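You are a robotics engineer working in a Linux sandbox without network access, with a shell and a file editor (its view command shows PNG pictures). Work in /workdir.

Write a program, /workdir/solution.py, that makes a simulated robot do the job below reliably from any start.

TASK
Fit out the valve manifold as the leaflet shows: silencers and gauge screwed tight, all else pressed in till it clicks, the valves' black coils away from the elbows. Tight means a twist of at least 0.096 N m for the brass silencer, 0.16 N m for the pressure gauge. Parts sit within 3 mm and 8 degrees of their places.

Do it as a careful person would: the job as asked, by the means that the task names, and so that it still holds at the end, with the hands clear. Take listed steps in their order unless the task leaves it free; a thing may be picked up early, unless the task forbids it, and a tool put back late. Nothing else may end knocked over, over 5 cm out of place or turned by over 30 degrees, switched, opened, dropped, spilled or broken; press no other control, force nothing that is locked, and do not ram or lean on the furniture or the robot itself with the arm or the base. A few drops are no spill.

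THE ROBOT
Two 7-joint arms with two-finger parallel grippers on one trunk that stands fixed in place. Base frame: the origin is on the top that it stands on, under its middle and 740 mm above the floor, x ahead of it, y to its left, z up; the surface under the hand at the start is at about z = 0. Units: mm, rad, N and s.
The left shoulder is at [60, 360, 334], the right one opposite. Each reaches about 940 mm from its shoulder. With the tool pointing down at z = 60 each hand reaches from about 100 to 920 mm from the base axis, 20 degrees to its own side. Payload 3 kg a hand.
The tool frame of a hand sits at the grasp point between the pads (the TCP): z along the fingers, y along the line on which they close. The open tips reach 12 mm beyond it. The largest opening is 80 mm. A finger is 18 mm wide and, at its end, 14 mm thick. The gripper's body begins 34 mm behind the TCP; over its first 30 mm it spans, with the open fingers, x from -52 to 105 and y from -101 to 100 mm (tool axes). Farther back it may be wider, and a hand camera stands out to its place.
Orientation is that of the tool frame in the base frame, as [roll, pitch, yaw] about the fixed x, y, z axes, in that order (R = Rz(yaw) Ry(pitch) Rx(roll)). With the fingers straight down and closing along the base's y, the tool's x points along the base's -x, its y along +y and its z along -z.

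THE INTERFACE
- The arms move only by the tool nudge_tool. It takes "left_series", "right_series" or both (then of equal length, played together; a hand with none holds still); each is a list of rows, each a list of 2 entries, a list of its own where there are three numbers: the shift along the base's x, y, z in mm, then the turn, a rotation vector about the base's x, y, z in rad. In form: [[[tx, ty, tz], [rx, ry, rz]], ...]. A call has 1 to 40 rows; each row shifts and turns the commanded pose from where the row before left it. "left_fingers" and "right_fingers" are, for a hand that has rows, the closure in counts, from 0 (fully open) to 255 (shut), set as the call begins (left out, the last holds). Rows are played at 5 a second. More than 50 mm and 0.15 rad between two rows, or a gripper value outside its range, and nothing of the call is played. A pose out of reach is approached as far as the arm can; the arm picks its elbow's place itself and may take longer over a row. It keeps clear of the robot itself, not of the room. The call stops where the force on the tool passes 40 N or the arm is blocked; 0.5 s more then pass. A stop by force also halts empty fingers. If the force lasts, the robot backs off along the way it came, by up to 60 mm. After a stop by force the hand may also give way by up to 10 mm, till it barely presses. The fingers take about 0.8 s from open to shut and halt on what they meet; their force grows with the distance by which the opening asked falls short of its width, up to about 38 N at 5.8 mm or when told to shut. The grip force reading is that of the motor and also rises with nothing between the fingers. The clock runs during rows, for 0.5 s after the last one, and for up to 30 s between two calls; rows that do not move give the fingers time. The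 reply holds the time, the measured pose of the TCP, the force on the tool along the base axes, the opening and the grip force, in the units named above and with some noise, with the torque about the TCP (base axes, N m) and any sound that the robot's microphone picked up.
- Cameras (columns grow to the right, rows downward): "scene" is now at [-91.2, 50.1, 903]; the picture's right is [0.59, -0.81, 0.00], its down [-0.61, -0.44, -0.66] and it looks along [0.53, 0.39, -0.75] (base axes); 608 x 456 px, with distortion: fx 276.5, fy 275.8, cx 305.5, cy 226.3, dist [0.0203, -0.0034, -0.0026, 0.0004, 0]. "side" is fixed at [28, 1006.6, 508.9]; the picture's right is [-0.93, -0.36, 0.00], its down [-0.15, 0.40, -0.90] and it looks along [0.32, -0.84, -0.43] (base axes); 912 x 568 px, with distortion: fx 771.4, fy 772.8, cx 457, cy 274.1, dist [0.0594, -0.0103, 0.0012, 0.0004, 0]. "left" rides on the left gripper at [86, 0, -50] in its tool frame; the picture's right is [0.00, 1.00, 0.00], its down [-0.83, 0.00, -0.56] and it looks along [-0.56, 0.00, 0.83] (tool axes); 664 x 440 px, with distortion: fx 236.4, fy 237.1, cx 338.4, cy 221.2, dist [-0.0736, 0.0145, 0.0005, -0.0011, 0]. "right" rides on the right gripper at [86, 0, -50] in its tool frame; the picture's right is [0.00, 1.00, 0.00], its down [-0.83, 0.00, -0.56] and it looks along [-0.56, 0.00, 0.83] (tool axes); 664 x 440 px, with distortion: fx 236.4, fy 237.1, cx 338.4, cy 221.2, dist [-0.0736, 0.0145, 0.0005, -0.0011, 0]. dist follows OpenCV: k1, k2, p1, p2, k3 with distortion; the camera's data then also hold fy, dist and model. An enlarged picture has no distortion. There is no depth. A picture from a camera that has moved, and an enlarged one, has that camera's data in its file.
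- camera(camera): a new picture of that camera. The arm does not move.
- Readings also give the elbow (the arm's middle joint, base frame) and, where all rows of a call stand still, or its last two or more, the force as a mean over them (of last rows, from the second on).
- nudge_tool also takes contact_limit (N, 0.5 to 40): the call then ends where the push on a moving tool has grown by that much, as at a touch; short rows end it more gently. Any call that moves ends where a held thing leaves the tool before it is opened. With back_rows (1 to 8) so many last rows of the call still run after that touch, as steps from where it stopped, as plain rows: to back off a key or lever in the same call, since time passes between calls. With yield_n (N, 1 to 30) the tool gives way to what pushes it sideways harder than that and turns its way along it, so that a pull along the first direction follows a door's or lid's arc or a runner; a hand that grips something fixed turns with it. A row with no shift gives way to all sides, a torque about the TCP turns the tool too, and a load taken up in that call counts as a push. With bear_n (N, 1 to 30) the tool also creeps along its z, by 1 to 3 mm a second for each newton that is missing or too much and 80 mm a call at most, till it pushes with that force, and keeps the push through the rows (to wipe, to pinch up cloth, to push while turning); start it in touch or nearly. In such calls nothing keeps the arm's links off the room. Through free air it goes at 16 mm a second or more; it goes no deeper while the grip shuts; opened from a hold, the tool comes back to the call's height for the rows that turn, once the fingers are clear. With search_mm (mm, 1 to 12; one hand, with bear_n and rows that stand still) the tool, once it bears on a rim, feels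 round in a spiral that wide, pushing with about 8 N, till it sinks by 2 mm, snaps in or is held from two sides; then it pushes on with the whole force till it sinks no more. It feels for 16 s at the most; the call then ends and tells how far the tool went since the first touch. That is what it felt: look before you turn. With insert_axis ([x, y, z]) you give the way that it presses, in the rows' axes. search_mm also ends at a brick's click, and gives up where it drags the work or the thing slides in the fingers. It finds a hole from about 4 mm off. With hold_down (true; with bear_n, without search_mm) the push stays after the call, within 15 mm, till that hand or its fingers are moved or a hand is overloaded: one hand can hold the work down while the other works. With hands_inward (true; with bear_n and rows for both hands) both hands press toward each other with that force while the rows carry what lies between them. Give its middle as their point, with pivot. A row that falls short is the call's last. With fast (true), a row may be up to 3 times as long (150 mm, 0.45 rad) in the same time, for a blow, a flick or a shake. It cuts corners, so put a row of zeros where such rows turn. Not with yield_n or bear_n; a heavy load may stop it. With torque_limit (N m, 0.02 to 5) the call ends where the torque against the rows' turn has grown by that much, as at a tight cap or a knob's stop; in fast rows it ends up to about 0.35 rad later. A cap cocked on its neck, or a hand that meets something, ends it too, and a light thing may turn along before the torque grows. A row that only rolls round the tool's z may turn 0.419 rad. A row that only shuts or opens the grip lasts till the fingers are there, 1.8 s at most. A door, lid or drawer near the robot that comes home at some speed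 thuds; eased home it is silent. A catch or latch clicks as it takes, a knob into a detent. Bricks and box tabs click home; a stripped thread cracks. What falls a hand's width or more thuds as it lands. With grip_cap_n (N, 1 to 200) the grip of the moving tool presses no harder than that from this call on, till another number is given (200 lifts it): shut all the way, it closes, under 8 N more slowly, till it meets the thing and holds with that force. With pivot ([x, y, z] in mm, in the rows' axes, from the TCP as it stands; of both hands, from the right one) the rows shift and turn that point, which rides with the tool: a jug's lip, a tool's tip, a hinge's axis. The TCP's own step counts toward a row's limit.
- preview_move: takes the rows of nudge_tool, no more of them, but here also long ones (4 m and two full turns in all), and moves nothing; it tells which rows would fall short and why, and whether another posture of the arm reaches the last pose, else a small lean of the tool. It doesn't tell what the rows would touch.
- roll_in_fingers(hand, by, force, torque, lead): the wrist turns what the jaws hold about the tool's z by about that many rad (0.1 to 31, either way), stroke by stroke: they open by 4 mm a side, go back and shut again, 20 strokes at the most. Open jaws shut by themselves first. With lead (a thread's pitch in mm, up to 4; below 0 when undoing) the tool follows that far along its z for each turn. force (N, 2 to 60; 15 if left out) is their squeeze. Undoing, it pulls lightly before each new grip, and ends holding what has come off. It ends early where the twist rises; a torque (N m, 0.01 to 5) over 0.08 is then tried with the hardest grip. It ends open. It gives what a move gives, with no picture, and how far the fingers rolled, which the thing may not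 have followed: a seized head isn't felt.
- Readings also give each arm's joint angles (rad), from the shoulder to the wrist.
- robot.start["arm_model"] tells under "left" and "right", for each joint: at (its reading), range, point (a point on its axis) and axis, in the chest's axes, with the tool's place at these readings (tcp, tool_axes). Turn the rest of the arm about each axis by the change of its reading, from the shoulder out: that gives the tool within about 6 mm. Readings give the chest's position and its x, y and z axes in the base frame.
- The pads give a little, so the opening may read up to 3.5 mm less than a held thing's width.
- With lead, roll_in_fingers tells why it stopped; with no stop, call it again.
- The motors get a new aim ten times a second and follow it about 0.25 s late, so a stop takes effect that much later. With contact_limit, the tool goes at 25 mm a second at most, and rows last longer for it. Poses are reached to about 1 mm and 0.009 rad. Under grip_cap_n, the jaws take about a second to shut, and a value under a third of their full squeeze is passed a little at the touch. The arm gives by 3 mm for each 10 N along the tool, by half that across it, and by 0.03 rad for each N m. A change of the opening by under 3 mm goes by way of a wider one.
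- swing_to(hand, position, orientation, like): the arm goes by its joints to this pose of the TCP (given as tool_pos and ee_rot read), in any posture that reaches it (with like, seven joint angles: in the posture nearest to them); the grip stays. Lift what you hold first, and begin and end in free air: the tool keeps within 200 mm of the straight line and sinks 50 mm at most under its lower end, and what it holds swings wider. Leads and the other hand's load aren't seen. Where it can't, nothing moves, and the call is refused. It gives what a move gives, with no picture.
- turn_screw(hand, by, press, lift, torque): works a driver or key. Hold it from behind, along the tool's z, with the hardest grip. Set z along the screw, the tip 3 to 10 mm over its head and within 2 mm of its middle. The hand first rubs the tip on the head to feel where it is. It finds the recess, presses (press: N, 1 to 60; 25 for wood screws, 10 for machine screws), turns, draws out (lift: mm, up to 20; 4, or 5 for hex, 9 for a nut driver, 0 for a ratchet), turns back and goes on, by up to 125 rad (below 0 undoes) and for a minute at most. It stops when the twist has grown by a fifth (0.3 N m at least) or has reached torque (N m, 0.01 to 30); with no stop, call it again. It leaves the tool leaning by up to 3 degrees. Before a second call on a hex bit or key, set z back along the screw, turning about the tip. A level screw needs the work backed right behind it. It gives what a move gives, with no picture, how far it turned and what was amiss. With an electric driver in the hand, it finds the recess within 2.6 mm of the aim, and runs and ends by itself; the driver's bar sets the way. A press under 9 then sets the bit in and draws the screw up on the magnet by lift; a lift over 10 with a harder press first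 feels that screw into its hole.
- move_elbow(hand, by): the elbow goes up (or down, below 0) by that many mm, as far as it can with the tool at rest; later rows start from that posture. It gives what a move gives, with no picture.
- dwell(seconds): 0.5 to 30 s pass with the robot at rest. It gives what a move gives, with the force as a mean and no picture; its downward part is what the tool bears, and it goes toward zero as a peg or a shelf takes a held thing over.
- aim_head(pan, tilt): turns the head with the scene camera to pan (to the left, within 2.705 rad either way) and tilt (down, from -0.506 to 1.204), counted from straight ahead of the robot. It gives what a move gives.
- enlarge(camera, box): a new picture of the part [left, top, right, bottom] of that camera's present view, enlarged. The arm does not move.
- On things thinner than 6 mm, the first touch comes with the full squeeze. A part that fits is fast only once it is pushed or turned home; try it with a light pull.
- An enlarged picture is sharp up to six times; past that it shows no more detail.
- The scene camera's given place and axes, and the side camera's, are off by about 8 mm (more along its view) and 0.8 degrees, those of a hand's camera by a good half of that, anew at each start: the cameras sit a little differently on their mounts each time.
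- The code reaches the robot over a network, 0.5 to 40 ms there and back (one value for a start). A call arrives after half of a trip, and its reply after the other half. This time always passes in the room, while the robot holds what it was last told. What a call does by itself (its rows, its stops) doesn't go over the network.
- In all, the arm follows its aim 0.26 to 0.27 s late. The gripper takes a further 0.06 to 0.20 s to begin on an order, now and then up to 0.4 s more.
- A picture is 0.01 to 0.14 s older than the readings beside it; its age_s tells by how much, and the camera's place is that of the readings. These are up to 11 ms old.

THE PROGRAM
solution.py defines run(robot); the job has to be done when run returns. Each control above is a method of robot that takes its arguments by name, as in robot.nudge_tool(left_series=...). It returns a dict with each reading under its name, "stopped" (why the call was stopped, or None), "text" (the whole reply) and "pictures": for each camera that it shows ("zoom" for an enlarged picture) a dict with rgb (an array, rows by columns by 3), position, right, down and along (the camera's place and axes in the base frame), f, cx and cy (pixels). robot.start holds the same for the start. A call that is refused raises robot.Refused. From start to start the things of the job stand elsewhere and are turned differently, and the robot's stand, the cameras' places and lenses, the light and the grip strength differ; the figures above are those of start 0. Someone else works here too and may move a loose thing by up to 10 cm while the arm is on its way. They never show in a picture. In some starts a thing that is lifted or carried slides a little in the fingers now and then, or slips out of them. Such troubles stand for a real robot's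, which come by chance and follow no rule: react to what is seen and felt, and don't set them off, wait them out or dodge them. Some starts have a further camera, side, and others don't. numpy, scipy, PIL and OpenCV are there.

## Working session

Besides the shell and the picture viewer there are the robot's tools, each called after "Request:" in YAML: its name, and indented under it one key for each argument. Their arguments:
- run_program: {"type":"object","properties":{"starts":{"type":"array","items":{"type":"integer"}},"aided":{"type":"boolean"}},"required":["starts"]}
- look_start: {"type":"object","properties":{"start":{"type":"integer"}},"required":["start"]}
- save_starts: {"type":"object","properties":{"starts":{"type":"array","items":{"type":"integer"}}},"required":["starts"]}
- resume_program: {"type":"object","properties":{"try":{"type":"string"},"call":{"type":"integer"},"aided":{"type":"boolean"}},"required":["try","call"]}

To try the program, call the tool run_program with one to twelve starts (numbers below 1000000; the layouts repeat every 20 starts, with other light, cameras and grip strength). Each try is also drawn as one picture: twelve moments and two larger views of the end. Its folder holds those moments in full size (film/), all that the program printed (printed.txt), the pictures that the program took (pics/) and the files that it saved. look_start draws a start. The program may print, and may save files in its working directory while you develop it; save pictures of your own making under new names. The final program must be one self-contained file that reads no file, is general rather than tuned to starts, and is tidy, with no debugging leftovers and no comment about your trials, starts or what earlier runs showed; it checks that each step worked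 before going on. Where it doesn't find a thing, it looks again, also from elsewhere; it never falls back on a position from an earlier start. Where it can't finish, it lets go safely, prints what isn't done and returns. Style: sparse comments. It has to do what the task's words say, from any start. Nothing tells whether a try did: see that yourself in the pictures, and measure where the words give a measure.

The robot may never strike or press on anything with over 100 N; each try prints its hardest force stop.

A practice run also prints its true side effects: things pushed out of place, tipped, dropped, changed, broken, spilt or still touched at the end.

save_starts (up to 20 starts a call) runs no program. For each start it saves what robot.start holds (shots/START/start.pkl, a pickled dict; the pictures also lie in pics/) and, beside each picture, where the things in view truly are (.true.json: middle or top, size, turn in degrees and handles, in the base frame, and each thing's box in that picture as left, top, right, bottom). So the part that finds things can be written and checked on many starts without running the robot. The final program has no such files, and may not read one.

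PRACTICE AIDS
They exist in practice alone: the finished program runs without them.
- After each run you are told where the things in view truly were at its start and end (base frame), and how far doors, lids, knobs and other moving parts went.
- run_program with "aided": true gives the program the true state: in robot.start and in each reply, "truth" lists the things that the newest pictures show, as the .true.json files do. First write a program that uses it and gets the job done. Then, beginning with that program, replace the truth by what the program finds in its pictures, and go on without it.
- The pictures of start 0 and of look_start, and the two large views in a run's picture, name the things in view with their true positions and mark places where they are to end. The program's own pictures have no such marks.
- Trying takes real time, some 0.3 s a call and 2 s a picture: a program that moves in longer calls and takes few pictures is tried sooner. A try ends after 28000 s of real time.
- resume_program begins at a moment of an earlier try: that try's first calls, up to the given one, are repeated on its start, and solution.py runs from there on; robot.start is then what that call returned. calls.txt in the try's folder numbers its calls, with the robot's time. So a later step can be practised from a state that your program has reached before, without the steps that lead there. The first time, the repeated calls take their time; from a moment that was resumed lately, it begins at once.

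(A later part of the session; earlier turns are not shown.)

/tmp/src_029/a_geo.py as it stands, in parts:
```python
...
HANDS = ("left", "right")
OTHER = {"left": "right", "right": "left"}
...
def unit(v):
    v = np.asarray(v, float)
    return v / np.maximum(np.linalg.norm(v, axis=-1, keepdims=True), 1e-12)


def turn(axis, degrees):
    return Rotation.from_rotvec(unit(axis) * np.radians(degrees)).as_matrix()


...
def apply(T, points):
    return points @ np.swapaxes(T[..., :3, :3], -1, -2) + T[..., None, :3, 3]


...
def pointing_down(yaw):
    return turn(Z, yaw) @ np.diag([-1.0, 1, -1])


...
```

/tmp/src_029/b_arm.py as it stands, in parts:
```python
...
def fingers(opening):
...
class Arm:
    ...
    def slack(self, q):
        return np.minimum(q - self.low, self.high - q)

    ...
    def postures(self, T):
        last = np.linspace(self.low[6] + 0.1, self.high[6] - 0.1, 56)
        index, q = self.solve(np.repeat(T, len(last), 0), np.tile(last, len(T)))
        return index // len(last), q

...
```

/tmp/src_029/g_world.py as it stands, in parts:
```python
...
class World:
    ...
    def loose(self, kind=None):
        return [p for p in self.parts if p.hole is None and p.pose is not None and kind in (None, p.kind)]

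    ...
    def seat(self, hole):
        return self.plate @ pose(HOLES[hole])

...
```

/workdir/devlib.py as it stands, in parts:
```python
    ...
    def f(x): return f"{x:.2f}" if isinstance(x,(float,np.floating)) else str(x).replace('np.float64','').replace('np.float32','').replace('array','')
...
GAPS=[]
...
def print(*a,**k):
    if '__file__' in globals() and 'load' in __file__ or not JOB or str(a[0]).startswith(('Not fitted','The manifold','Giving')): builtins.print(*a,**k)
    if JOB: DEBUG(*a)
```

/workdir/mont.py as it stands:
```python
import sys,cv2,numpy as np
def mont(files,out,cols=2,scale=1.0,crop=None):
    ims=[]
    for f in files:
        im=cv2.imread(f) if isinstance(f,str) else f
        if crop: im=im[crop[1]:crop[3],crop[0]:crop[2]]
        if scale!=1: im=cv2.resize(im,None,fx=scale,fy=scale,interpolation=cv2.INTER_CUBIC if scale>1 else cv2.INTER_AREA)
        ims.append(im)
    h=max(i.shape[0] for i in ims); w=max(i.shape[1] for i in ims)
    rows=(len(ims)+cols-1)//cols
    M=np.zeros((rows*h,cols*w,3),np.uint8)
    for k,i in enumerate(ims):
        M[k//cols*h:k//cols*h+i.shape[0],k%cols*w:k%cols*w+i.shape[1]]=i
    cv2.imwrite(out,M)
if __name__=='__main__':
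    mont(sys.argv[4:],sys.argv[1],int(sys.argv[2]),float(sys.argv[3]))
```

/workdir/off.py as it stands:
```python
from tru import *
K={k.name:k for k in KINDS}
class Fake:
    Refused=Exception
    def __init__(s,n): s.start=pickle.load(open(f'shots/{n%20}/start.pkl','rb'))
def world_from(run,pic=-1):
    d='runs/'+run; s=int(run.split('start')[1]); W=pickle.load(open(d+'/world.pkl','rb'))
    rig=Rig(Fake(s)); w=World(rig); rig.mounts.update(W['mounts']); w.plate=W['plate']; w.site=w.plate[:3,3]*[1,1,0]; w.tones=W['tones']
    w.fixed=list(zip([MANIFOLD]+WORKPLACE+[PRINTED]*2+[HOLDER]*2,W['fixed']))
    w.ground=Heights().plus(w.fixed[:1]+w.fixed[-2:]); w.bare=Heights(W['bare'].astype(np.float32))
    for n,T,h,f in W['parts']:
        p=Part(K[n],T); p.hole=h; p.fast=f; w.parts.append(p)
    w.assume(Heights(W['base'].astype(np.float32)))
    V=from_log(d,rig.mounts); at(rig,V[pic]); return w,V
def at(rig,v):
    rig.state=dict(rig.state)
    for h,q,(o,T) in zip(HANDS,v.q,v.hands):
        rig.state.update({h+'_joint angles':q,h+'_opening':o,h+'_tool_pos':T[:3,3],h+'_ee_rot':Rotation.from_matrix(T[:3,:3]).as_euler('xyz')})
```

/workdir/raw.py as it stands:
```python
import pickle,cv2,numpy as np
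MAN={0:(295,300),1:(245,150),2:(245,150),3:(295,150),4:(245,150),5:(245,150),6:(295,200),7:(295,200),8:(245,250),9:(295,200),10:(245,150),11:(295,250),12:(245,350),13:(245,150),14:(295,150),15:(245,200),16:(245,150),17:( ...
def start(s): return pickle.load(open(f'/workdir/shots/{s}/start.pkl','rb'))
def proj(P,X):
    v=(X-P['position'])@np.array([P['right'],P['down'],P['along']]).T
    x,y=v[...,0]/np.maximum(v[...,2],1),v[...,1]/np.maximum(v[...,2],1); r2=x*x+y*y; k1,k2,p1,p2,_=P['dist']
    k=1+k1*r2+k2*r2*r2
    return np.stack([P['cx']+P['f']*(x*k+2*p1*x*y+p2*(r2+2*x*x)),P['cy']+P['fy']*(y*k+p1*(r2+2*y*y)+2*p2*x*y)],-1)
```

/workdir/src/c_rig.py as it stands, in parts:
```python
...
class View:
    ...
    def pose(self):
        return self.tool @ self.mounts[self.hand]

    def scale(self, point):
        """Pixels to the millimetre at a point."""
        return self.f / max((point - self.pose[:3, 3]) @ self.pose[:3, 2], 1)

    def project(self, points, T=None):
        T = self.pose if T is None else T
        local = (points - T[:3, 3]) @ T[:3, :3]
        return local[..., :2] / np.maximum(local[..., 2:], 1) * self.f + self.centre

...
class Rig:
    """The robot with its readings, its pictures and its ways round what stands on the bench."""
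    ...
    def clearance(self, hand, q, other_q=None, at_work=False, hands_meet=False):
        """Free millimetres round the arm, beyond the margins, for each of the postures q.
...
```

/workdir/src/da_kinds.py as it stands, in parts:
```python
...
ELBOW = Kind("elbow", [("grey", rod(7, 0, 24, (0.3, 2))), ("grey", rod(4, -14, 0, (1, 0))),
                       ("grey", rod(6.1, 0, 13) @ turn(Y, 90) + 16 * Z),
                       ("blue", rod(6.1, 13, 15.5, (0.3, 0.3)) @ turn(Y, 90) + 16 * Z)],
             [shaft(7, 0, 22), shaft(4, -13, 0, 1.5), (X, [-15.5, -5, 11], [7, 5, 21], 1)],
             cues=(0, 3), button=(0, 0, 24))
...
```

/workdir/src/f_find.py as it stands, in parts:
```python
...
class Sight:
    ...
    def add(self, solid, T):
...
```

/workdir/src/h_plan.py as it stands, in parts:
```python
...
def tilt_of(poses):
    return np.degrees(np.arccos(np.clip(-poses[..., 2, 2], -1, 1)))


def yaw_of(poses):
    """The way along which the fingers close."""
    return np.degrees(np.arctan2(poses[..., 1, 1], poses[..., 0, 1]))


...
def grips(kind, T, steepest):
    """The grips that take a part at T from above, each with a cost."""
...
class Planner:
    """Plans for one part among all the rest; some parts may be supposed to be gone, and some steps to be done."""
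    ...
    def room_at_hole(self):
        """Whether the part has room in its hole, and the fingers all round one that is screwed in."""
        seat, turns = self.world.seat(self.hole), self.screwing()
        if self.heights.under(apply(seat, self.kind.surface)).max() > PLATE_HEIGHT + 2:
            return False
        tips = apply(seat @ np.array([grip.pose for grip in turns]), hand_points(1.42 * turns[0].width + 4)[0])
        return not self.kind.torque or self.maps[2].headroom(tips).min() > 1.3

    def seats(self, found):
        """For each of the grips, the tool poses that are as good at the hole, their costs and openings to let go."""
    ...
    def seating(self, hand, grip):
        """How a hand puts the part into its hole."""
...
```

```bash
cd /workdir && grep -n "pick\|onward\|held\|put\|ahead\|TROUBLE" runs/030_start52/debug.txt | cut -c1-220 | head -70; grep -n "pick\|onward\|held\|put\|ahead\|TROUBLE" runs/027_start12/debug.txt | cut -c1-220 | tail -40
```

```text
21:585 #60 [c127]  ahead blue valve 12.21 inf
22:658 #60 [c127] pick silencer [354.9  82.9  21.7] t0.4 y26 left 4.01 18 31.00 0.41 False False
24:722 #63    held 1.62 1.62 [ 0.7 -0.1 -1.1  0.4 -0.2 -0.3] [ 0.6 -0.2 -1.2  0.8 -0.8 -1.7]
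25:722 #63 [c144] held silencer [353.   82.2  91.7] t0.3 y26 1.62 16.80
26:724 #63 [c144] onward 3.97 inf
49:1045 #65 [c169]  ahead blue valve 12.21 inf
50:1067 #65 [c169] pick blue valve [329.8 434.   27.1] t0.1 y-17 left 12.21 18.00 31.00 0.07 False True
64:1111 #68    held 0.99 0.97 [-0.2 -0.2  0.3  0.3 -0.1  0.5] [-0.2 -0.4  0.3  0.6 -0.1  0.6]
65:1111 #68 [c184] held blue valve [329.7 434.3  93.5] t0.3 y-18 0.99 17.70
66:1112 #68 [c184] put 0.91 [279.39 100.06  32.84]
86:1192 #71 [c203] pick silencer [321.1 174.8  22.1] t0.6 y-29 left 3.22 18 31.00 0.63 False False
99:1233 #74    held 1.38 1.49 [-0.7  0.2  0.1 -0.2 -0.3 -0. ] [-1.2  0.1  0.3 -0.2 -1.4 -0. ]
100:1233 #74 [c217] held silencer [321.6 176.1  88.7] t0.7 y-29 1.49 17.00
101:1234 #74 [c217] onward 1.82 inf
126:1400 #76 [c238]  ahead elbow 11.02 inf
127:1401 #76 [c238]  ahead elbow 13.08 inf
128:1410 #76 [c238] pick gauge [412.3 101.7  21.8] t1.2 y7 right 0.21 42 55.00 1.19 False False
144:1460 #79    held 1.65 1.64 [ 0.2 -0.7 -0.1  0.5 -0.7 -0.1] [ 0.2 -0.9 -0.1  0.8 -1.  -0.1]
145:1460 #79 [c255] held gauge [412.3 102.5  89.2] t0.4 y8 1.65 41.30
146:1461 #79 [c255] onward 0.15 inf
166:1621 #81 [c271] pick blue valve [279.4 100.6  26.7] t1.1 y-179 right 3.25 56.00 69.00 1.14 False False
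178:1651 #84    held 1.48 1.49 [-1.1  0.3 -0.1 -0.5 -0.7 -0.3] [-1.5  0.3 -0.  -0.4 -1.8 -0.2]
179:1651 #84 [c284] held blue valve [280.7  99.7  95. ] t0.3 y-178 1.48 55.60
180:1652 #84 [c284] onward inf inf
181:1653 #84 [c284] put 0.36 [279.52  99.72  39.64]
198:1712 #87 [c301] pick blue valve [281.  100.   26.4] t1.6 y-90 right 2.93 56.00 69.00 1.64 False False
210:1740 #90    held 1.49 1.53 [-0.5  0.   0.1  0.6  1.3  2. ] [ 0.3  0.2 -0.2  0.2  2.5  0.5]
211:1740 #90 [c314] held blue valve [280.  100.2  94.2] t0.8 y-92 1.49 55.60
212:1740 #90 [c314] onward inf inf
213:1741 #90 [c314] put 0.67 [279.71 100.44  39.6 ]
229:1791 #93 [c330] pick blue valve [280.2  99.9  26.3] t1.8 y91 right 2.99 56.00 69.00 1.75 False False
241:1821 #96    held 1.32 1.36 [ 0.5  0.9 -0.6 -0.5  0.2  0.1] [ 0.8  1.1 -0.7 -0.7  0.9  0.3]
242:1821 #96 [c343] held blue valve [280.3  98.9  95.9] t1.4 y91 1.32 55.90
243:1821 #96 [c343] onward 2.21 inf
269:1888 #98 [c361]  ahead elbow 13.08 inf
270:1890 #98 [c361] pick orange valve [433.9 631.5  27.5] t1.4 y-67 left 11.37 18.00 31.00 1.41 False False
287:1935 #101    held 1.19 1.18 [-0.8 -0.3  1.4  0.2  1.1  0. ] [-0.9 -0.7  1.6  0.7  1.2  0.1]
288:1935 #101 [c379] held orange valve [432.7 632.   93.7] t0.4 y-67 1.19 17.60
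289:1936 #101 [c379] onward inf inf
290:1936 #101 [c379] put 0.82 [286.29  96.96  34.15]
309:1993 #104 [c398]  ahead elbow 13.08 inf
310:1996 #104 [c398] pick orange valve [280.7  98.8  25.7] t1.7 y-30 left 5.05 56.00 69.00 1.73 False False
323:2026 #107    held 1.30 1.31 [ 0.4  0.6 -0.9  0.9  0.4 -0.1] [ 0.6  0.6 -1.1  1.2  1.4 -0.5]
324:2026 #107 [c412] held orange valve [280.6  98.5  94.7] t1.0 y-29 1.30 55.60
325:2026 #107 [c412] onward 4.52 inf
350:2086 #109 [c430]  ahead elbow 13.08 inf
351:2086 #109 [c430] pick blanking module [404.3 500.7  23.5] t0.7 y-1 left 4.40 56.00 69.00 0.73 False False
364:2126 #112    held 1.23 1.26 [-0.1  0.3  0.6  0.3  0.1 -0.4] [-0.3  0.5  0.5  0.5  0.9 -0.9]
365:2126 #112 [c444] held blanking module [403.2 500.8  81. ] t0.5 y-1 1.23 54.90
366:2127 #112 [c444] onward 3.64 inf
383:2165 #113 [c454] TROUBLE the hand did not get there: None 
387:2180 #115    held 1.12 1.11 [-0.1  0.   0.2  0.1 -0.1  0.1] [-0.2  0.1  0.2  0.1 -0.4  0.2]
388:2180 #115 [c459] held blanking module [264.  341.4  75.2] t0.2 y0 1.12 54.90
389:2181 #115 [c459] onward 7.69 inf
400:2202 #116 [c467] TROUBLE the hand did not get there: None 
405:2216 #118    held 1.06 1.05 [ 0.5 -0.3 -0.4  0.1 -0.   0.2] [ 0.5 -0.4 -0.4  0.2  0.   0.2]
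406:2216 #118 [c473] held blanking module [263.1 342.2  74.2] t0.3 y-0 1.06 54.90
407:2217 #118 [c473] put 0.89 [279.86 100.25  26.45]
429:2274 #121 [c494]  ahead elbow 13.08 inf
430:2278 #121 [c494] pick blanking module [280.6 100.1  15.2] t0.7 y90 left 5.20 56.00 64.00 0.72 False False
443:2316 #124    held 1.49 1.49 [-0.5  0.4  0.4  0.4  0.4 -0.2] [-0.6  0.5  0.5  0.5  1.  -0. ]
444:2316 #124 [c508] held blanking module [280.6  99.8  82. ] t1.1 y90 1.49 55.00
445:2316 #124 [c508] onward 3.39 inf
463:2368 #127    held 1.26 1.26 [ 0.   0.2  0.1 -0.1  0.1 -0.1] [ 0.   0.2  0.1 -0.2  0.1 -0.1]
464:2368 #127 [c523] held blanking module [263.7 341.3  82. ] t0.2 y0 1.26 55.00
465:2368 #127 [c523] onward 3.41 inf
518:2477 #133 [c566]  ahead elbow 13.08 inf
519:2480 #133 [c566] pick green valve [195.8 587.3  26.4] t0.8 y-13 left 4.66 18.00 31.00 30.74 False False
535:2517 #136    held 1.58 1.63 [-1.4  1.4 -0.3  0.7 -1.1  0.3] [-1.3  2.4  0.2 -0.5 -1.1 -0.6]
536:2517 #136 [c583] held green valve [197.1 586.7  94.1] t1.1 y-13 1.58 17.60
283:6048 #186 [c771] held elbow [500.9  81.   86.8] t1.0 y-171 ERR[-0.1  0.  -0.2] t1 y-176 1.47 12.60
284:6048 #186 [c771] onward 2.67 inf
289:6118 #187       call 783 nudge_tool right [222.0, 411.7, 56.4] [0.9, -0.7, 0.8] [0.02, -0.02, 0.0] 13.10 {'stopped': 'stopped in row 13 (right hand): it sank and bears again, or is held from two sides; the commanded 
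294:6157 #188 [c789] pick elbow [279.5 100.3  18.8] t0.3 y-179 ERR[-0.5 -0.7 -0.2] t0 y-180 right 4.66 14 27.00 15.11 False False
296:6223 #191    held 1.52 1.55 [-0.2  0.  -0.  -0.5  0.2  0.8] [-0.2  0.  -0.  -0.6  0.7  1.4]
297:6223 #191 [c803] held elbow [280.1 100.5  85.7] t0.4 y-180 ERR[ 0.1  0.5 -0.3] t0 y-180 1.52 12.60
298:6223 #191 [c803] onward 2.79 inf
306:6302 #193 [c819] pick elbow [460.8 293.1   7.3] t67.6 y-110 ERR[-0.2  0.1  0.3] t69 y-124 right 18.67 28.00 41.00 10.00 True False
308:6362 #196    held 0.46 0.90 [ 0.4 -0.3 -0.1  0.  -0.   0.1] [  8.8  -3.4   3.    4.3 -13.5   5.5]
309:6362 #196 [c833] held elbow [452.6 289.3  72.6] t62.5 y-143 ERR[ 4.6 -8.7 -0.4] t61 y-179 0.90 12.60
310:6363 #196 [c833] put 0.00 [272.27 119.04  22.94]
312:6410 #199    held 0.21 0.34 [ 0.1 -0.3  0.  -0.  -0.   0.2] [ -0.3   1.4 -10.8  10.   42.5   2.2]
313:6410 #199 [c842] held elbow [280.2  98.8  84.4] t103.8 y76 ERR[7.2 3.8 6.4] t75 y-86 0.34 12.60
315:6410 #199 [c842] TROUBLE the part is not seen clearly in the fingers 
316:6425 #201    held 0.19 0.28 [ 0.1 -0.3  0.1 -0.1 -0.   0.2] [ 3.2  3.  -7.   8.7 28.8  9.5]
317:6425 #201 [c846] held elbow [279.1  96.3  81.3] t95.2 y59 ERR[6.1 1.3 3.3] t75 y-86 0.28 12.60
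319:6425 #201 [c846] TROUBLE the part is not seen clearly in the fingers 
320:6440 #203    held 0.22 0.42 [ 0.2 -0.3  0.1 -0.1 -0.   0.1] [  1.4   2.1 -11.4   6.4  46.7  10.5]
321:6440 #203 [c850] held elbow [280.1  97.5  85. ] t106.9 y69 ERR[7.1 2.5 7. ] t75 y-86 0.42 12.60
323:6440 #203 [c850] TROUBLE the part is not seen clearly in the fingers 
324:6445 #203 [c851] put 0.01 [263.79 112.62  22.94]
326:6507 #205 [c865] pick elbow [275.8  88.8   7.2] t68.8 y-58 ERR[-0.2 -0.2  0.2] t69 y-55 right 5.86 14 27.00 38.77 False False
328:6563 #208    held 1.30 1.31 [-0.5 -0.2  0.5  0.   0.  -0.1] [-0.5 -0.2  0.5 -0.1  0.  -0.3]
329:6563 #208 [c879] held elbow [276.3  88.9  74.7] t68.8 y-58 ERR[-0.7 -0.1 -0.3] t69 y-55 1.30 13.00
330:6563 #208 [c879] onward 4.28 inf
335:6613 #209       call 889 nudge_tool right [217.3, 305.1, 50.1] [0.0, 0.5, 0.1] [0.02, -0.01, 0.04] 13.00 {'stopped': 'stopped in row 13 (right hand): it sank and bears again, or is held from two sides; the commanded 
341:6656 #212 [c900] pick plug [439.5 349.9  11.4] t57.9 y91 ERR[37.5  3.9  4.4] t86 y120 right 15.79 16 29.00 13.01 False False
346:6780 #225 [c930] pick plug [401.4 346.5   7.1] t87.8 y83 ERR[-0.6  0.5  0.1] t86 y120 right 20.76 22.00 35.00 5.00 True False
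348:6847 #228    held 0.97 1.02 [ 0.1 -1.2 -0.8 -0.  -0.2  1.6] [ 0.4 -1.2  1.1 -0.4 -6.6  2.7]
349:6847 #228 [c947] held plug [403.1 345.9  74.8] t87.5 y86 ERR[ 2.1  0.9 -0.2] t88 y95 0.97 15.10
350:6848 #228 [c947] put 0.01 [280.8  105.03  14.31]
354:6925 #231 [c962] pick plug [278.1 101.2   6.7] t88.5 y-36 ERR[ 0.1  0.2 -0.3] t86 y52 left 10.45 14 27.00 13.52 False False
356:6992 #234    held 1.37 1.41 [ 1.2  0.1 -0.9  0.  -0.1 -0.2] [ 1.3 -0.1 -1.   0.1  0.3 -1. ]
357:6992 #234 [c979] held plug [276.7 100.6  75.5] t88.4 y-35 ERR[-1.3 -0.4  0.5] t87 y52 1.37 12.50
358:6993 #234 [c979] onward inf 7.54
360:7048 #236    held 1.49 1.51 [-0.6 -0.7  0.3 -0.  -0.1  0.3] [-1.3 -0.7  0.7 -0.  -0.6  0.3]
361:7048 #236 [c991] held plug [399.9 -60.5 150.8] t41.3 y-116 ERR[-0.1  0.5 -0.2] t40 y-43 1.49 12.50
363:7078 #238    held 1.53 1.53 [-0.1  0.1 -0.2 -0.  -0.1 -0.1] [-0.   0.  -0.2 -0.1 -0.9 -0. ]
364:7078 #238 [c998] held plug [399.7 -60.5 150.9] t41.4 y-116 ERR[-0.3  0.5 -0.1] t40 y-43 1.53 14.40
365:7089 #238 [c1000] onward 3.68 inf
```

```bash
cd /workdir && grep -n "pick\|onward\|held el\|put\|ahead\|TROUBLE\|insert" runs/030_start52/debug.txt | cut -c1-220 | sed -n 62,100p; cat > y5.py <<'EOF'
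from off import *
import time
w,V=world_from('030_start52'); w.known=w.base
for h in HANDS: w.rig.state[h+'_joint angles']=Rig.PARKED[h]; w.rig.state[h+'_opening']=20
print(w.plate.round(1))
for p in w.parts: print(p.kind.name,p.hole,p.fast,None if p.pose is None else p.pose[:3,3].round())
p=w.loose(ELBOW)[0]
for hole in (0,3,9):
  P=Planner(w,p,hole)
  print('hole',hole,'room',P.room_at_hole(),'takings',len(P.takings))
  import collections
  C=collections.Counter(); seen=set()
  for rank,cost,grip in P.takings:
    T=w.seat(hole)@grip.pose
    key=(T[:3,:3].round(1)+0).tobytes()
    if key in seen: continue
    seen.add(key)
    s=[]
    for hand in HANDS:
        v=P.seating(hand,grip)
        arm=w.rig.arms[hand]; i,q=arm.postures(T[None])
        g=None
        if len(q):
            c=w.rig.clearance(hand,q,Rig.PARKED[OTHER[hand]],at_work=True); k=c.argmax(); g=np.array([x[k] for x in GAPS]); g=(int(g.argmin()),round(g.min()))
        s.append((hand,round(v.cost,1),g))
    print('  ',round(rank,1),round(cost,1),tilt_of(T).round(),yaw_of(T).round(),T[:3,2].round(2),T[:3,0].round(2),s)
EOF
python y5.py
```

```text
642:2801 #153 [c675] onward inf inf
643:2801 #153 [c675] put 0.29 [282.61 103.83  27.42]
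658:2843 #156 [c690] pick elbow [490.2  79.9  18.8] t0.3 y0 left 17.31 14 27.00 0.25 False False
675:2880 #159 [c707] held elbow [489.6  80.6  86. ] t0.5 y1 1.27 12.80
676:2881 #159 [c707] onward inf inf
677:2882 #159 [c707] put 2.49 [489.55  75.82  33.8 ]
694:2933 #162 [c724] pick elbow [460.8 293.3   7.7] t68.4 y-107 right 17.78 28.00 41.00 20.00 True False
711:2972 #165 [c741] held elbow [461.2 294.2  76.4] t68.2 y-108 1.39 24.30
712:2973 #165 [c741] put 1.81 [209.48  93.03  22.87]
722:3006 #168 [c751] held elbow [205.3 101.7  65.8] t57.5 y117 0.47 12.00
724:3006 #168 [c751] TROUBLE the part is not seen clearly in the fingers 
728:3012 #170 [c755] held elbow [209.8 104.5  67.4] t57.5 y99 0.51 12.00
730:3012 #170 [c755] TROUBLE the part is not seen clearly in the fingers 
734:3018 #172 [c759] held elbow [191.9  80.1  83.1] t51.2 y93 0.49 12.00
736:3018 #172 [c759] TROUBLE the part is not seen clearly in the fingers 
738:3020 #172 [c760] put 1.94 [203.03 100.52  22.87]
753:3092 #174 [c775] pick elbow [217.4  89.2   7.4] t70.4 y-31 right 17.43 14 27.00 4.61 False False
767:3135 #177 [c789] held elbow [216.9  87.9  75.4] t69.8 y-8 1.17 13.00
768:3137 #177 [c789] onward inf inf
769:3138 #177 [c789] put 2.39 [211.23 104.39  19.18]
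785:3214 #180 [c805] pick elbow [281.  101.4  18.8] t0.5 y61 right 23.05 14 27.00 0.49 False False
800:3261 #183 [c820] held elbow [281.1 102.1  84.8] t0.4 y60 1.29 13.30
801:3262 #183 [c820] onward inf inf
802:3263 #183 [c820] put 0.49 [286.52 107.63  27.42]
820:3344 #186 [c838] pick elbow [211.7  98.6   7.1] t68.1 y-104 right 23.32 14 27.00 8.09 False False
834:3391 #189 [c852] held elbow [210.5  97.1  75.5] t68.3 y-123 1.01 12.90
835:3392 #189 [c852] onward inf inf
836:3392 #189 [c852] put 1.73 [222.11 102.32  19.93]
852:3475 #192 [c868] pick elbow [491.   79.   18.7] t0.2 y-90 right 24.34 14 27.00 0.19 False False
866:3517 #195 [c882] held elbow [491.   80.1  85.7] t0.5 y-90 1.42 12.70
867:3518 #195 [c882] onward inf inf
868:3518 #195 [c882] put 1.69 [485.15  79.85  38.83]
884:3597 #198 [c898] pick elbow [289.3 108.7  18.7] t0.4 y-152 right 29.02 14 27.00 0.42 False False
898:3642 #201 [c912] held elbow [289.2 108.   85.4] t0.4 y-152 1.13 13.10
899:3643 #201 [c912] onward inf inf
900:3644 #201 [c912] put 1.25 [294.87  89.65  27.74]
917:3719 #204 [c929] pick elbow [488.4  80.3  18.7] t0.3 y-179 right 29.03 14 27.00 0.29 False False
931:3759 #207 [c943] held elbow [489.5  81.6  88.2] t0.1 y-179 1.20 13.20
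932:3760 #207 [c943] onward inf inf
[[  1.   -0.    0.  250. ]
 [  0.    1.    0.  350.1]
 [  0.    0.    1.   26. ]
 [  0.    0.    0.    1. ]]
silencer 12 True [224. 459.  26.]
silencer 13 True [276. 459.  26.]
gauge 14 True [250. 247.  26.]
blue valve 1 True [249. 413.  26.]
orange valve 4 True [249. 377.  26.]
blanking module 7 True [249. 341.  26.]
green valve 10 True [249. 305.  26.]
elbow None False [290. 124.  13.]
elbow None False [485.  80.  14.]
elbow None False [227.  98.   7.]
plug None False [440. 347.  11.]
hole 0 room True takings 100
   2.2 1.7 0.0 -90.0 [-0. -0. -1.] [ 1.  0. -0.] [('left', inf, (0, 11)), ('right', inf, (4, -30))]
   2.2 1.7 0.0 90.0 [ 0.  0. -1.] [-1. -0. -0.] [('left', inf, (0, -44)), ('right', inf, (5, -46))]
   2.4 1.2 30.0 -90.0 [ 0.5  -0.   -0.87] [ 0.87 -0.    0.5 ] [('left', inf, None), ('right', inf, (4, -88))]
   2.4 1.2 30.0 90.0 [ 0.5   0.   -0.87] [-0.87 -0.   -0.5 ] [('left', inf, None), ('right', inf, (4, -88))]
   2.8 1.7 15.0 -90.0 [ 0.26 -0.   -0.97] [ 0.97 -0.    0.26] [('left', inf, None), ('right', inf, (4, -57))]
   2.8 1.7 15.0 90.0 [ 0.26  0.   -0.97] [-0.97 -0.   -0.26] [('left', inf, None), ('right', inf, (4, -60))]
hole 3 room True takings 159
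   0.0 0.0 0.0 90.0 [ 0.  0. -1.] [-1. -0. -0.] [('left', inf, (0, -59)), ('right', inf, (5, -61))]
   0.0 0.0 0.0 -90.0 [-0. -0. -1.] [ 1.  0. -0.] [('left', inf, (0, 5)), ('right', np.float64(2.9), (5, 3))]
   0.8 0.2 15.0 -90.0 [ 0.26 -0.   -0.97] [ 0.97 -0.    0.26] [('left', inf, None), ('right', inf, (4, -42))]
   0.8 0.2 15.0 90.0 [ 0.26 -0.   -0.97] [-0.97 -0.   -0.26] [('left', inf, None), ('right', inf, (5, -78))]
   1.5 0.3 30.0 -90.0 [ 0.5  -0.   -0.87] [ 0.87 -0.    0.5 ] [('left', inf, None), ('right', inf, (4, -99))]
   1.5 0.3 30.0 90.0 [ 0.5   0.   -0.87] [-0.87 -0.   -0.5 ] [('left', inf, None), ('right', inf, (4, -99))]
   1.8 1.2 15.0 90.0 [-0.26  0.   -0.97] [-0.97 -0.    0.26] [('left', inf, (0, -36)), ('right', inf, (5, -38))]
   2.2 1.6 15.0 -90.0 [-0.26  0.   -0.97] [ 0.97 -0.   -0.26] [('left', inf, (0, 19)), ('right', np.float64(1.0), (5, 17))]
hole 9 room True takings 178
   0.0 0.0 0.0 90.0 [ 0.  0. -1.] [-1. -0. -0.] [('left', inf, (0, -43)), ('right', inf, (5, -45))]
   0.0 0.0 0.0 -90.0 [-0. -0. -1.] [ 1.  0. -0.] [('left', inf, (0, 12)), ('right', np.float64(0.5), (5, 10))]
   0.8 0.2 15.0 -90.0 [ 0.26 -0.   -0.97] [ 0.97 -0.    0.26] [('left', inf, None), ('right', inf, (5, -18))]
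   0.8 0.2 15.0 90.0 [ 0.26  0.   -0.97] [-0.97 -0.   -0.26] [('left', inf, None), ('right', inf, (5, -56))]
   1.5 0.3 30.0 -90.0 [ 0.5  -0.   -0.87] [ 0.87 -0.    0.5 ] [('left', inf, None), ('right', inf, (4, -70))]
   1.5 0.3 30.0 90.0 [ 0.5   0.   -0.87] [-0.87 -0.   -0.5 ] [('left', inf, None), ('right', inf, (4, -70))]
   1.5 0.9 15.0 90.0 [-0.26 -0.   -0.97] [-0.97 -0.    0.26] [('left', inf, (0, -22)), ('right', inf, (5, -24))]
   2.0 1.4 15.0 -90.0 [-0.26  0.   -0.97] [ 0.97 -0.   -0.26] [('left', inf, (0, 29)), ('right', np.float64(0.6), (5, 27))]
   4.5 1.3 30.0 -90.0 [-0.5   0.   -0.87] [ 0.87 -0.   -0.5 ] [('left', inf, (0, -44)), ('right', np.float64(3.3), (5, 42))]
   5.8 2.7 15.0 -75.0 [ 0.25  0.07 -0.97] [0.93 0.25 0.26] [('left', inf, None), ('right', inf, (5, -21))]
   5.8 2.7 15.0 105.0 [ 0.25  0.07 -0.97] [-0.93 -0.25 -0.26] [('left', inf, None), ('right', inf, (5, -23))]
```

```bash
cd /workdir && cat > y6.py <<'EOF'
from off import *
import time
w,V=world_from('030_start52'); w.known=w.base
for h in HANDS: w.rig.state[h+'_joint angles']=Rig.PARKED[h]; w.rig.state[h+'_opening']=14
p=w.loose(ELBOW)[0]; hole=0
print(w.seat(0).round(1))
for res in (1,0):
  pose0=p.pose
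  if not res: p.pose=None
  P=Planner(w,p,hole); p.pose=pose0
  G=[(c,g) for c,g in grips(ELBOW,w.seat(hole),32) if g.pose[1,1]**2>0.999]
  sc=P.seats([g for c,g in G])[1].min(1)
  print('reserve',res)
  for (c,g),s in zip(G,sc):
    T=w.seat(hole)@g.pose
    if np.isfinite(s) and T[0,2]<0.01 and T[0,0]>0:
        print('  ',round(c,1),round(s,1),tilt_of(T).round(),T[:3,3].round(1),[round(P.seating(h,g).cost,1) for h in HANDS])
for lean in (0,5,8,10,12,15,20):
  for z in (50,56):
    T=pose([217+(z-45)*np.tan(np.radians(lean)),413,z],pointing_down(0)); 
    if T[0,0]<0: T=T@pose(R=turn(Z,180))
    T=T@pose(R=turn(Y,lean)); 
    if T[0,2]>0: T=T@pose(R=turn(Y,-2*lean))
    s=[]
    for hand in HANDS:
        arm=w.rig.arms[hand]; i,q=arm.postures(T[None]); g=None
        q=q[(arm.slack(q)>0.1).all(1)]
        if len(q):
            c=w.rig.clearance(hand,q,Rig.PARKED[OTHER[hand]],at_work=True); k=c.argmax(); g=np.array([x[k] for x in GAPS]).round(),q[k].round(2)
        s.append((hand,g))
    print(lean,z,T[:3,2].round(2),s)
EOF
python y6.py; grep -n "call 7[78][0-9] " runs/027_start12/debug.txt | cut -c1-250 | head
```

```text
[[  1.   -0.    0.  215.9]
 [  0.    1.    0.  413. ]
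 [  0.    0.    1.   26. ]
 [  0.    0.    0.    1. ]]
reserve 1
   2.3 0.5 0.0 [210.9 413.   52.5] [inf, inf]
   2.0 0.5 0.0 [213.4 413.   52.5] [inf, inf]
   1.7 0.5 0.0 [215.9 413.   52.5] [inf, inf]
   2.0 0.5 0.0 [218.4 413.   52.5] [inf, inf]
   2.3 1.0 0.0 [220.9 413.   52.5] [inf, inf]
   2.3 0.5 0.0 [210.9 413.   52.5] [inf, inf]
   2.0 0.5 0.0 [213.4 413.   52.5] [inf, inf]
   1.7 0.5 0.0 [215.9 413.   52.5] [inf, inf]
   2.0 0.5 0.0 [218.4 413.   52.5] [inf, inf]
   2.3 1.0 0.0 [220.9 413.   52.5] [inf, inf]
reserve 0
   2.3 1.1 15.0 [212.5 413.   53.6] [inf, np.float64(4.0)]
   2.0 1.1 15.0 [214.9 413.   52.9] [inf, inf]
   1.6 3.6 15.0 [214.4 413.   51. ] [inf, inf]
   1.2 3.6 15.0 [213.9 413.   49.1] [inf, inf]
   0.6 5.1 15.0 [213.1 413.   46.2] [inf, inf]
   1.7 2.1 15.0 [217.4 413.   52.3] [inf, inf]
   1.3 3.6 15.0 [216.8 413.   50.3] [inf, inf]
   0.9 5.1 15.0 [216.3 413.   48.4] [inf, inf]
   0.3 5.1 15.0 [215.5 413.   45.5] [inf, inf]
   1.8 3.1 15.0 [219.8 413.   51.6] [inf, inf]
   1.4 3.6 15.0 [219.3 413.   49.7] [inf, inf]
   0.9 3.6 15.0 [218.7 413.   47.8] [inf, inf]
   0.2 5.1 15.0 [218.  413.   44.9] [inf, inf]
   2.3 0.5 0.0 [210.9 413.   52.5] [inf, inf]
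   1.9 0.5 0.0 [210.9 413.   50.5] [inf, inf]
   1.5 3.0 0.0 [210.9 413.   48.5] [inf, inf]
   0.9 3.0 0.0 [210.9 413.   45.5] [inf, inf]
   0.6 3.0 0.0 [210.9 413.   42.5] [inf, inf]
   0.6 3.0 0.0 [210.9 413.   39.5] [inf, inf]
   2.0 0.5 0.0 [213.4 413.   52.5] [inf, inf]
   1.6 0.5 0.0 [213.4 413.   50.5] [inf, inf]
   1.2 3.0 0.0 [213.4 413.   48.5] [inf, inf]
   0.6 3.0 0.0 [213.4 413.   45.5] [inf, inf]
   0.3 3.0 0.0 [213.4 413.   42.5] [inf, inf]
   0.3 3.0 0.0 [213.4 413.   39.5] [inf, inf]
   1.7 0.5 0.0 [215.9 413.   52.5] [inf, inf]
   1.3 0.5 0.0 [215.9 413.   50.5] [inf, inf]
   0.9 3.0 0.0 [215.9 413.   48.5] [inf, inf]
   0.3 3.0 0.0 [215.9 413.   45.5] [inf, inf]
   0.0 3.0 0.0 [215.9 413.   42.5] [inf, inf]
   0.0 3.0 0.0 [215.9 413.   39.5] [inf, inf]
   2.0 0.5 0.0 [218.4 413.   52.5] [inf, inf]
   1.6 0.5 0.0 [218.4 413.   50.5] [inf, inf]
   1.2 3.0 0.0 [218.4 413.   48.5] [inf, inf]
   0.6 3.0 0.0 [218.4 413.   45.5] [inf, inf]
   0.3 3.0 0.0 [218.4 413.   42.5] [inf, inf]
   0.3 3.0 0.0 [218.4 413.   39.5] [inf, inf]
   2.3 1.0 0.0 [220.9 413.   52.5] [inf, inf]
   1.9 1.0 0.0 [220.9 413.   50.5] [inf, inf]
   1.5 3.0 0.0 [220.9 413.   48.5] [inf, inf]
   0.9 3.0 0.0 [220.9 413.   45.5] [inf, inf]
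   0.6 3.0 0.0 [220.9 413.   42.5] [inf, inf]
   0.6 3.0 0.0 [220.9 413.   39.5] [inf, inf]
   2.3 1.1 15.0 [212.5 413.   53.6] [inf, np.float64(4.0)]
   2.0 1.1 15.0 [214.9 413.   52.9] [inf, inf]
   1.6 3.6 15.0 [214.4 413.   51. ] [inf, inf]
   1.2 3.6 15.0 [213.9 413.   49.1] [inf, inf]
   0.6 5.1 15.0 [213.1 413.   46.2] [inf, inf]
   1.7 2.1 15.0 [217.4 413.   52.3] [inf, inf]
   1.3 3.6 15.0 [216.8 413.   50.3] [inf, inf]
   0.9 5.1 15.0 [216.3 413.   48.4] [inf, inf]
   0.3 5.1 15.0 [215.5 413.   45.5] [inf, inf]
   1.8 3.1 15.0 [219.8 413.   51.6] [inf, inf]
   1.4 3.6 15.0 [219.3 413.   49.7] [inf, inf]
   0.9 3.6 15.0 [218.7 413.   47.8] [inf, inf]
   0.2 5.1 15.0 [218.  413.   44.9] [inf, inf]
   2.3 0.5 0.0 [210.9 413.   52.5] [inf, inf]
   1.9 0.5 0.0 [210.9 413.   50.5] [inf, inf]
   1.5 3.0 0.0 [210.9 413.   48.5] [inf, inf]
   0.9 3.0 0.0 [210.9 413.   45.5] [inf, inf]
   0.6 3.0 0.0 [210.9 413.   42.5] [inf, inf]
   0.6 3.0 0.0 [210.9 413.   39.5] [inf, inf]
   2.0 0.5 0.0 [213.4 413.   52.5] [inf, inf]
   1.6 0.5 0.0 [213.4 413.   50.5] [inf, inf]
   1.2 3.0 0.0 [213.4 413.   48.5] [inf, inf]
   0.6 3.0 0.0 [213.4 413.   45.5] [inf, inf]
   0.3 3.0 0.0 [213.4 413.   42.5] [inf, inf]
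   0.3 3.0 0.0 [213.4 413.   39.5] [inf, inf]
   1.7 0.5 0.0 [215.9 413.   52.5] [inf, inf]
   1.3 0.5 0.0 [215.9 413.   50.5] [inf, inf]
   0.9 3.0 0.0 [215.9 413.   48.5] [inf, inf]
   0.3 3.0 0.0 [215.9 413.   45.5] [inf, inf]
   0.0 3.0 0.0 [215.9 413.   42.5] [inf, inf]
   0.0 3.0 0.0 [215.9 413.   39.5] [inf, inf]
   2.0 0.5 0.0 [218.4 413.   52.5] [inf, inf]
   1.6 0.5 0.0 [218.4 413.   50.5] [inf, inf]
   1.2 3.0 0.0 [218.4 413.   48.5] [inf, inf]
   0.6 3.0 0.0 [218.4 413.   45.5] [inf, inf]
   0.3 3.0 0.0 [218.4 413.   42.5] [inf, inf]
   0.3 3.0 0.0 [218.4 413.   39.5] [inf, inf]
   2.3 1.0 0.0 [220.9 413.   52.5] [inf, inf]
   1.9 1.0 0.0 [220.9 413.   50.5] [inf, inf]
   1.5 3.0 0.0 [220.9 413.   48.5] [inf, inf]
   0.9 3.0 0.0 [220.9 413.   45.5] [inf, inf]
   0.6 3.0 0.0 [220.9 413.   42.5] [inf, inf]
   0.6 3.0 0.0 [220.9 413.   39.5] [inf, inf]
0 50 [ 0.  0. -1.] [('left', (array([  12.,  114.,  772.,   inf,  230.,  270.,  645., 1002.]), array([-0.33,  0.15,  0.27,  2.93,  2.6 , -0.08,  0.47]))), ('right', (array([229., 114., 159.,  inf, -29.,  10., 537., 740.]), array([ 1.04,  1.34,  0.73,  0.83, -0.77,  1.18, -1.54])))]
0 56 [ 0.  0. -1.] [('left', (array([ 13., 120., 776.,  inf, 230., 270., 647., 997.]), array([-0.5 ,  0.13,  0.43,  2.93,  2.6 , -0.1 ,  0.47]))), ('right', (array([229., 120., 159.,  inf, -29.,  11., 532., 734.]), array([ 1.04,  1.32,  0.72,  0.84, -0.76,  1.18, -1.54])))]
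5 50 [-0.09 -0.   -1.  ] [('left', (array([  17.,  113.,  793.,   inf,  239.,  272.,  661., 1002.]), array([-0.68,  0.22,  0.7 ,  2.93,  2.28, -0.19,  0.87]))), ('right', (array([228., 113., 156.,  inf, -14.,  15., 575., 739.]), array([ 0.95,  1.48,  1.07,  0.75, -1.05,  1.3 , -1.54])))]
5 56 [-0.09 -0.   -1.  ] [('left', (array([ 18., 119., 797.,  inf, 241., 272., 668., 997.]), array([-0.85,  0.22,  0.87,  2.94,  2.28, -0.22,  0.87]))), ('right', (array([228., 119., 156.,  inf, -14.,  16., 570., 733.]), array([ 0.95,  1.47,  1.06,  0.76, -1.03,  1.3 , -1.54])))]
8 50 [-0.14 -0.   -0.99] [('left', (array([  20.,  109.,  791.,   inf,  248.,  273.,  687., 1000.]), array([-0.87,  0.31,  0.89,  2.92,  2.18, -0.29,  0.97]))), ('right', (array([229., 112., 160.,  inf, -15.,  18., 550., 737.]), array([ 1.04,  1.38,  0.76,  0.74, -0.65,  1.23, -1.64])))]
8 56 [-0.14 -0.   -0.99] [('left', (array([ 22., 115., 791.,  inf, 251., 274., 696., 996.]), array([-1.  ,  0.32,  1.01,  2.92,  2.17, -0.33,  0.97]))), ('right', (array([229., 118., 159.,  inf, -15.,  19., 545., 731.]), array([ 1.04,  1.37,  0.75,  0.75, -0.65,  1.23, -1.64])))]
10 50 [-0.17 -0.   -0.98] [('left', (array([  22.,  105.,  787.,   inf,  258.,  274.,  716., 1000.]), array([-1.01,  0.4 ,  1.02,  2.92,  2.07, -0.39,  1.07]))), ('right', (array([228., 111., 159.,  inf,  -9.,  20., 564., 736.]), array([ 1.01,  1.44,  0.89,  0.69, -0.76,  1.27, -1.64])))]
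10 56 [-0.17 -0.   -0.98] [('left', (array([ 24., 111., 787.,  inf, 261., 275., 728., 995.]), array([-1.11,  0.43,  1.12,  2.92,  2.06, -0.43,  1.07]))), ('right', (array([228., 117., 159.,  inf,  -8.,  22., 560., 730.]), array([ 1.01,  1.43,  0.88,  0.7 , -0.75,  1.28, -1.64])))]
12 50 [-0.21 -0.   -0.98] [('left', (array([ 24., 100., 787.,  inf, 265., 275., 739., 999.]), array([-1.06,  0.47,  1.05,  2.89,  2.05, -0.46,  1.07]))), ('right', (array([226., 110., 158.,  inf,  -2.,  22., 584., 735.]), array([ 0.99,  1.52,  1.07,  0.63, -0.91,  1.34, -1.64])))]
12 56 [-0.21 -0.   -0.98] [('left', (array([ 26., 105., 791.,  inf, 262., 276., 731., 995.]), array([-1.06,  0.44,  1.04,  2.87,  2.14, -0.46,  0.97]))), ('right', (array([226., 116., 158.,  inf,  -1.,  24., 579., 729.]), array([ 0.99,  1.5 ,  1.06,  0.64, -0.89,  1.34, -1.64])))]
15 50 [-0.26 -0.   -0.97] [('left', (array([ 27., 108., 712.,  inf, 208., 276., 636., 999.]), array([-2.57, -0.51,  2.14,  2.8 , -2.31, -0.44, -1.24]))), ('right', (array([225., 108., 163.,  inf,  -1.,  25., 569., 734.]), array([ 1.08,  1.46,  0.78,  0.56, -0.54,  1.32, -1.74])))]
15 56 [-0.26 -0.   -0.97] [('left', (array([ 30., 114., 715.,  inf, 209., 277., 634., 994.]), array([-2.57, -0.48,  2.15,  2.78, -2.4 , -0.44, -1.14]))), ('right', (array([226., 114., 162.,  inf,   0.,  28., 564., 728.]), array([ 1.07,  1.45,  0.77,  0.57, -0.53,  1.32, -1.74])))]
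20 50 [-0.34 -0.   -0.94] [('left', (array([ 33.,  95., 725.,  inf, 216., 278., 647., 999.]), array([-2.73, -0.51,  2.4 ,  2.68, -2.62, -0.47, -0.84]))), ('right', None)]
20 56 [-0.34 -0.   -0.94] [('left', (array([ 36.,  84., 813.,  inf, 248., 280., 695., 995.]), array([-0.47,  0.41,  0.35,  2.66,  2.74, -0.47,  0.27]))), ('right', None)]
287:6111 #187       call 782 nudge_tool right [221.5, 412.2, 64.3] [0.7, -0.4, -0.3] [0.0, -0.02, 0.0] 13.10 {'stopped': "stopped in row 7 (right hand): the force on the tool changed by as much as was asked; the commanded pose now lies on the row's l
289:6118 #187       call 783 nudge_tool right [222.0, 411.7, 56.4] [0.9, -0.7, 0.8] [0.02, -0.02, 0.0] 13.10 {'stopped': 'stopped in row 13 (right hand): it sank and bears again, or is held from two sides; the commanded pose is now the measured one',
291:6126 #187       call 784 nudge_tool right [221.9, 412.2, 50.9] [-0.2, -1.0, 19.0] [-0.01, 0.06, 0.05] 13.10 {'heard': 'snap'}
```

```bash
cd /workdir && cat load.py | head -50; cat tru.py | head -30; ls runs/030_start52 | head; ls runs/030_start52/pics | wc -l; cat > y7.py <<'EOF'
from off import *
w,V=world_from('030_start52')
out=[]
for i,v in enumerate(V):
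    if v.tag=='held':
        o,T=v.hands[HANDS.index(OTHER[v.hand])]
        if o>5:
            d=unit(T[:3,3]-v.pose[:3,3])@T[:3,:3]
            out.append((abs(d[0]),i,o,d.round(2)))
for r in sorted(out,key=lambda r:-r[0])[:8]: print(r)
EOF
python y7.py
```

```text
import os; os.environ.setdefault('OMP_NUM_THREADS','1'); os.environ.setdefault('OPENBLAS_NUM_THREADS','1')
import glob,json,cv2,pickle,sys,time
for f in sorted(glob.glob('/workdir/src/*.py')):
    exec(compile(open(f).read(),f,'exec'))
np.set_printoptions(precision=2,suppress=True,linewidth=200)
exec(open('/workdir/devlib.py').read())
from mont import mont
MOUNTS={h:CAMERA for h in HANDS}
def from_pics(d,hands,mounts=MOUNTS):
    out=[]
    for f,h in zip(sorted(glob.glob(d+'/pics/*_zoom.png')),hands):
        p=json.load(open(f[:-3]+'json')); p['rgb']=cv2.imread(f)[...,::-1].copy()
        v=View(p,h,None,80,mounts); v.tool=pose(p['position'],Rotation.from_matrix(np.array([p['right'],p['down'],p['along']]).T).as_matrix())@inverse(CAMERA); out.append(v)
    return out
def from_log(d,mounts=MOUNTS):
    out=[]
    for e in pickle.load(open(d+'/log.pkl','rb')):
        v=View.__new__(View); v.__dict__.update(e); v.rgb=cv2.imdecode(e['rgb'],1); v.mounts=mounts; v.__dict__.setdefault('hands',[(e.get('opening'),e['tool'])]); out.append(v)
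    return out
def bgr(v): return v.rgb[...,::-1].copy()

def draw(im,v,solid,T,others=(),col=(0,255,0)):
    p,n,m=outline(solid,T,v,3)
    for x,y in v.project(apply(T,p)): cv2.circle(im,(int(x*16),int(y*16)),10,col,-1,cv2.LINE_AA,4)
    return im
def crop(im,v,p,mm,size=300):
    c=v.project(np.array(p,float)); s=v.f/np.linalg.norm(v.pose[:3,3]-p)*mm/size
    return cv2.warpAffine(im,np.array([[s,0,c[0]-s*size/2],[0,s,c[1]-s*size/2]]),(size,size),flags=cv2.INTER_LINEAR|cv2.WARP_INVERSE_MAP)
from load import *
from raw import MAN
NAMES={'blue valve':BLUE,'orange valve':ORANGE,'green valve':GREEN,'blanking module':BLANK,'brass silencer':SILENCER,'pressure gauge':GAUGE,'elbow connector':ELBOW,'stop plug':PLUG}
def standing(t,k,dy=90):
    R=turn(Z,t['yaw']+dy); return pose(np.array(t['centre'])-R@k.middle,R)
def data(s):
    d=glob.glob(f'runs/01[89]_start{s}')[0]
    m,plate=pickle.load(open(d+'/cal.pkl','rb')); V=from_log(d,m); tr={}
    for v in V:
        for t in v.truth or []:
            if 'centre' in t: tr[t['name'],tuple(t['centre'])]=t
    return V,plate,list(tr.values())
def report(k,T,mark,tr):
    c=apply(T,k.middle[None])[0]; ts=[t for t in tr if NAMES.get(t['name']) is k]
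    t=min(ts,key=lambda t:np.linalg.norm(t['centre']-c)) if ts else None
    if t is None or np.linalg.norm(t['centre']-c)>25:
        u=min(tr,key=lambda t:np.linalg.norm(t['centre']-c))
        return f"[F:{u['name'].split()[-1][:4] if np.linalg.norm(u['centre']-c)<35 else c.round()} {mark:.2f}]"
    tilt=np.degrees(np.arccos(np.clip(T[2,2],-1,1))); yaw=np.degrees(np.arctan2(T[1,0],T[0,0]))
    dy=(yaw-t['yaw']-90+180)%360-180 if k.repeat==360 and t['tilt']<10 else 0
    return f"[{mark:.2f} d{np.linalg.norm(t['centre']-c):.1f}"+(f" t{tilt:.0f}/{t['tilt']}" if tilt>3 or t['tilt'] else "")+(f" y{dy:.0f}]" if abs(dy)>2 else "]")
calls.txt
debug.txt
film
film.png
log.pkl
pics
printed.txt
solution.py
world.pkl
458
(np.float64(0.8306052226618433), 78, 41.3, array([-0.83,  0.46,  0.31]))
(np.float64(0.8301552072231843), 200, 13.1, array([-0.83, -0.46,  0.32]))
(np.float64(0.8256633200609211), 194, 12.7, array([ 0.83, -0.48,  0.29]))
(np.float64(0.8187666072592585), 62, 16.8, array([0.82, 0.48, 0.32]))
(np.float64(0.8180540772847339), 83, 55.6, array([-0.82, -0.48,  0.31]))
(np.float64(0.8171564544776531), 117, 54.9, array([ 0.82, -0.48,  0.32]))
(np.float64(0.8160343519833141), 73, 17.0, array([-0.82, -0.47,  0.33]))
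(np.float64(0.8159160082465736), 114, 54.9, array([ 0.82, -0.48,  0.32]))
```

```bash
cd /workdir && cat > y7.py <<'EOF'
from off import *
w,V=world_from('030_start52')
def edges(b):
    c=np.array(list(itertools.product(*b.T)))
    return [(c[i],c[j]) for i in range(8) for j in range(i) if (c[i]!=c[j]).sum()==1]
ims=[]
for i in (200,194,83):
    v=V[i]; o,T=v.hands[HANDS.index(OTHER[v.hand])]; im=bgr(v)
    k=3; im=cv2.resize(im,None,fx=k,fy=k,interpolation=cv2.INTER_CUBIC)
    im=np.clip(im.astype(float)**0.6*255**0.4,0,255).astype(np.uint8)
    for b in fingers(o):
        for a,c in edges(b):
            p=(v.project(apply(T,np.array([a,c])))+0.5)*k-0.5
            cv2.line(im,tuple(p[0].round().astype(int)),tuple(p[1].round().astype(int)),(0,255,0),1,cv2.LINE_AA)
    c=((v.project(apply(T,np.array([[0,0,-12.]])))[0])*k).astype(int)
    s=int(v.scale(T[:3,3])*k*62)
    ims.append(cv2.resize(cv2.warpAffine(im,np.array([[1,0,s-c[0]],[0,1,s*0.7-c[1]]],float),(2*s,int(1.4*s))),(900,630)))
cv2.imwrite('/tmp/f.png',np.hstack(ims[:2]))
EOF
python y7.py
```

```text
(no output)
```

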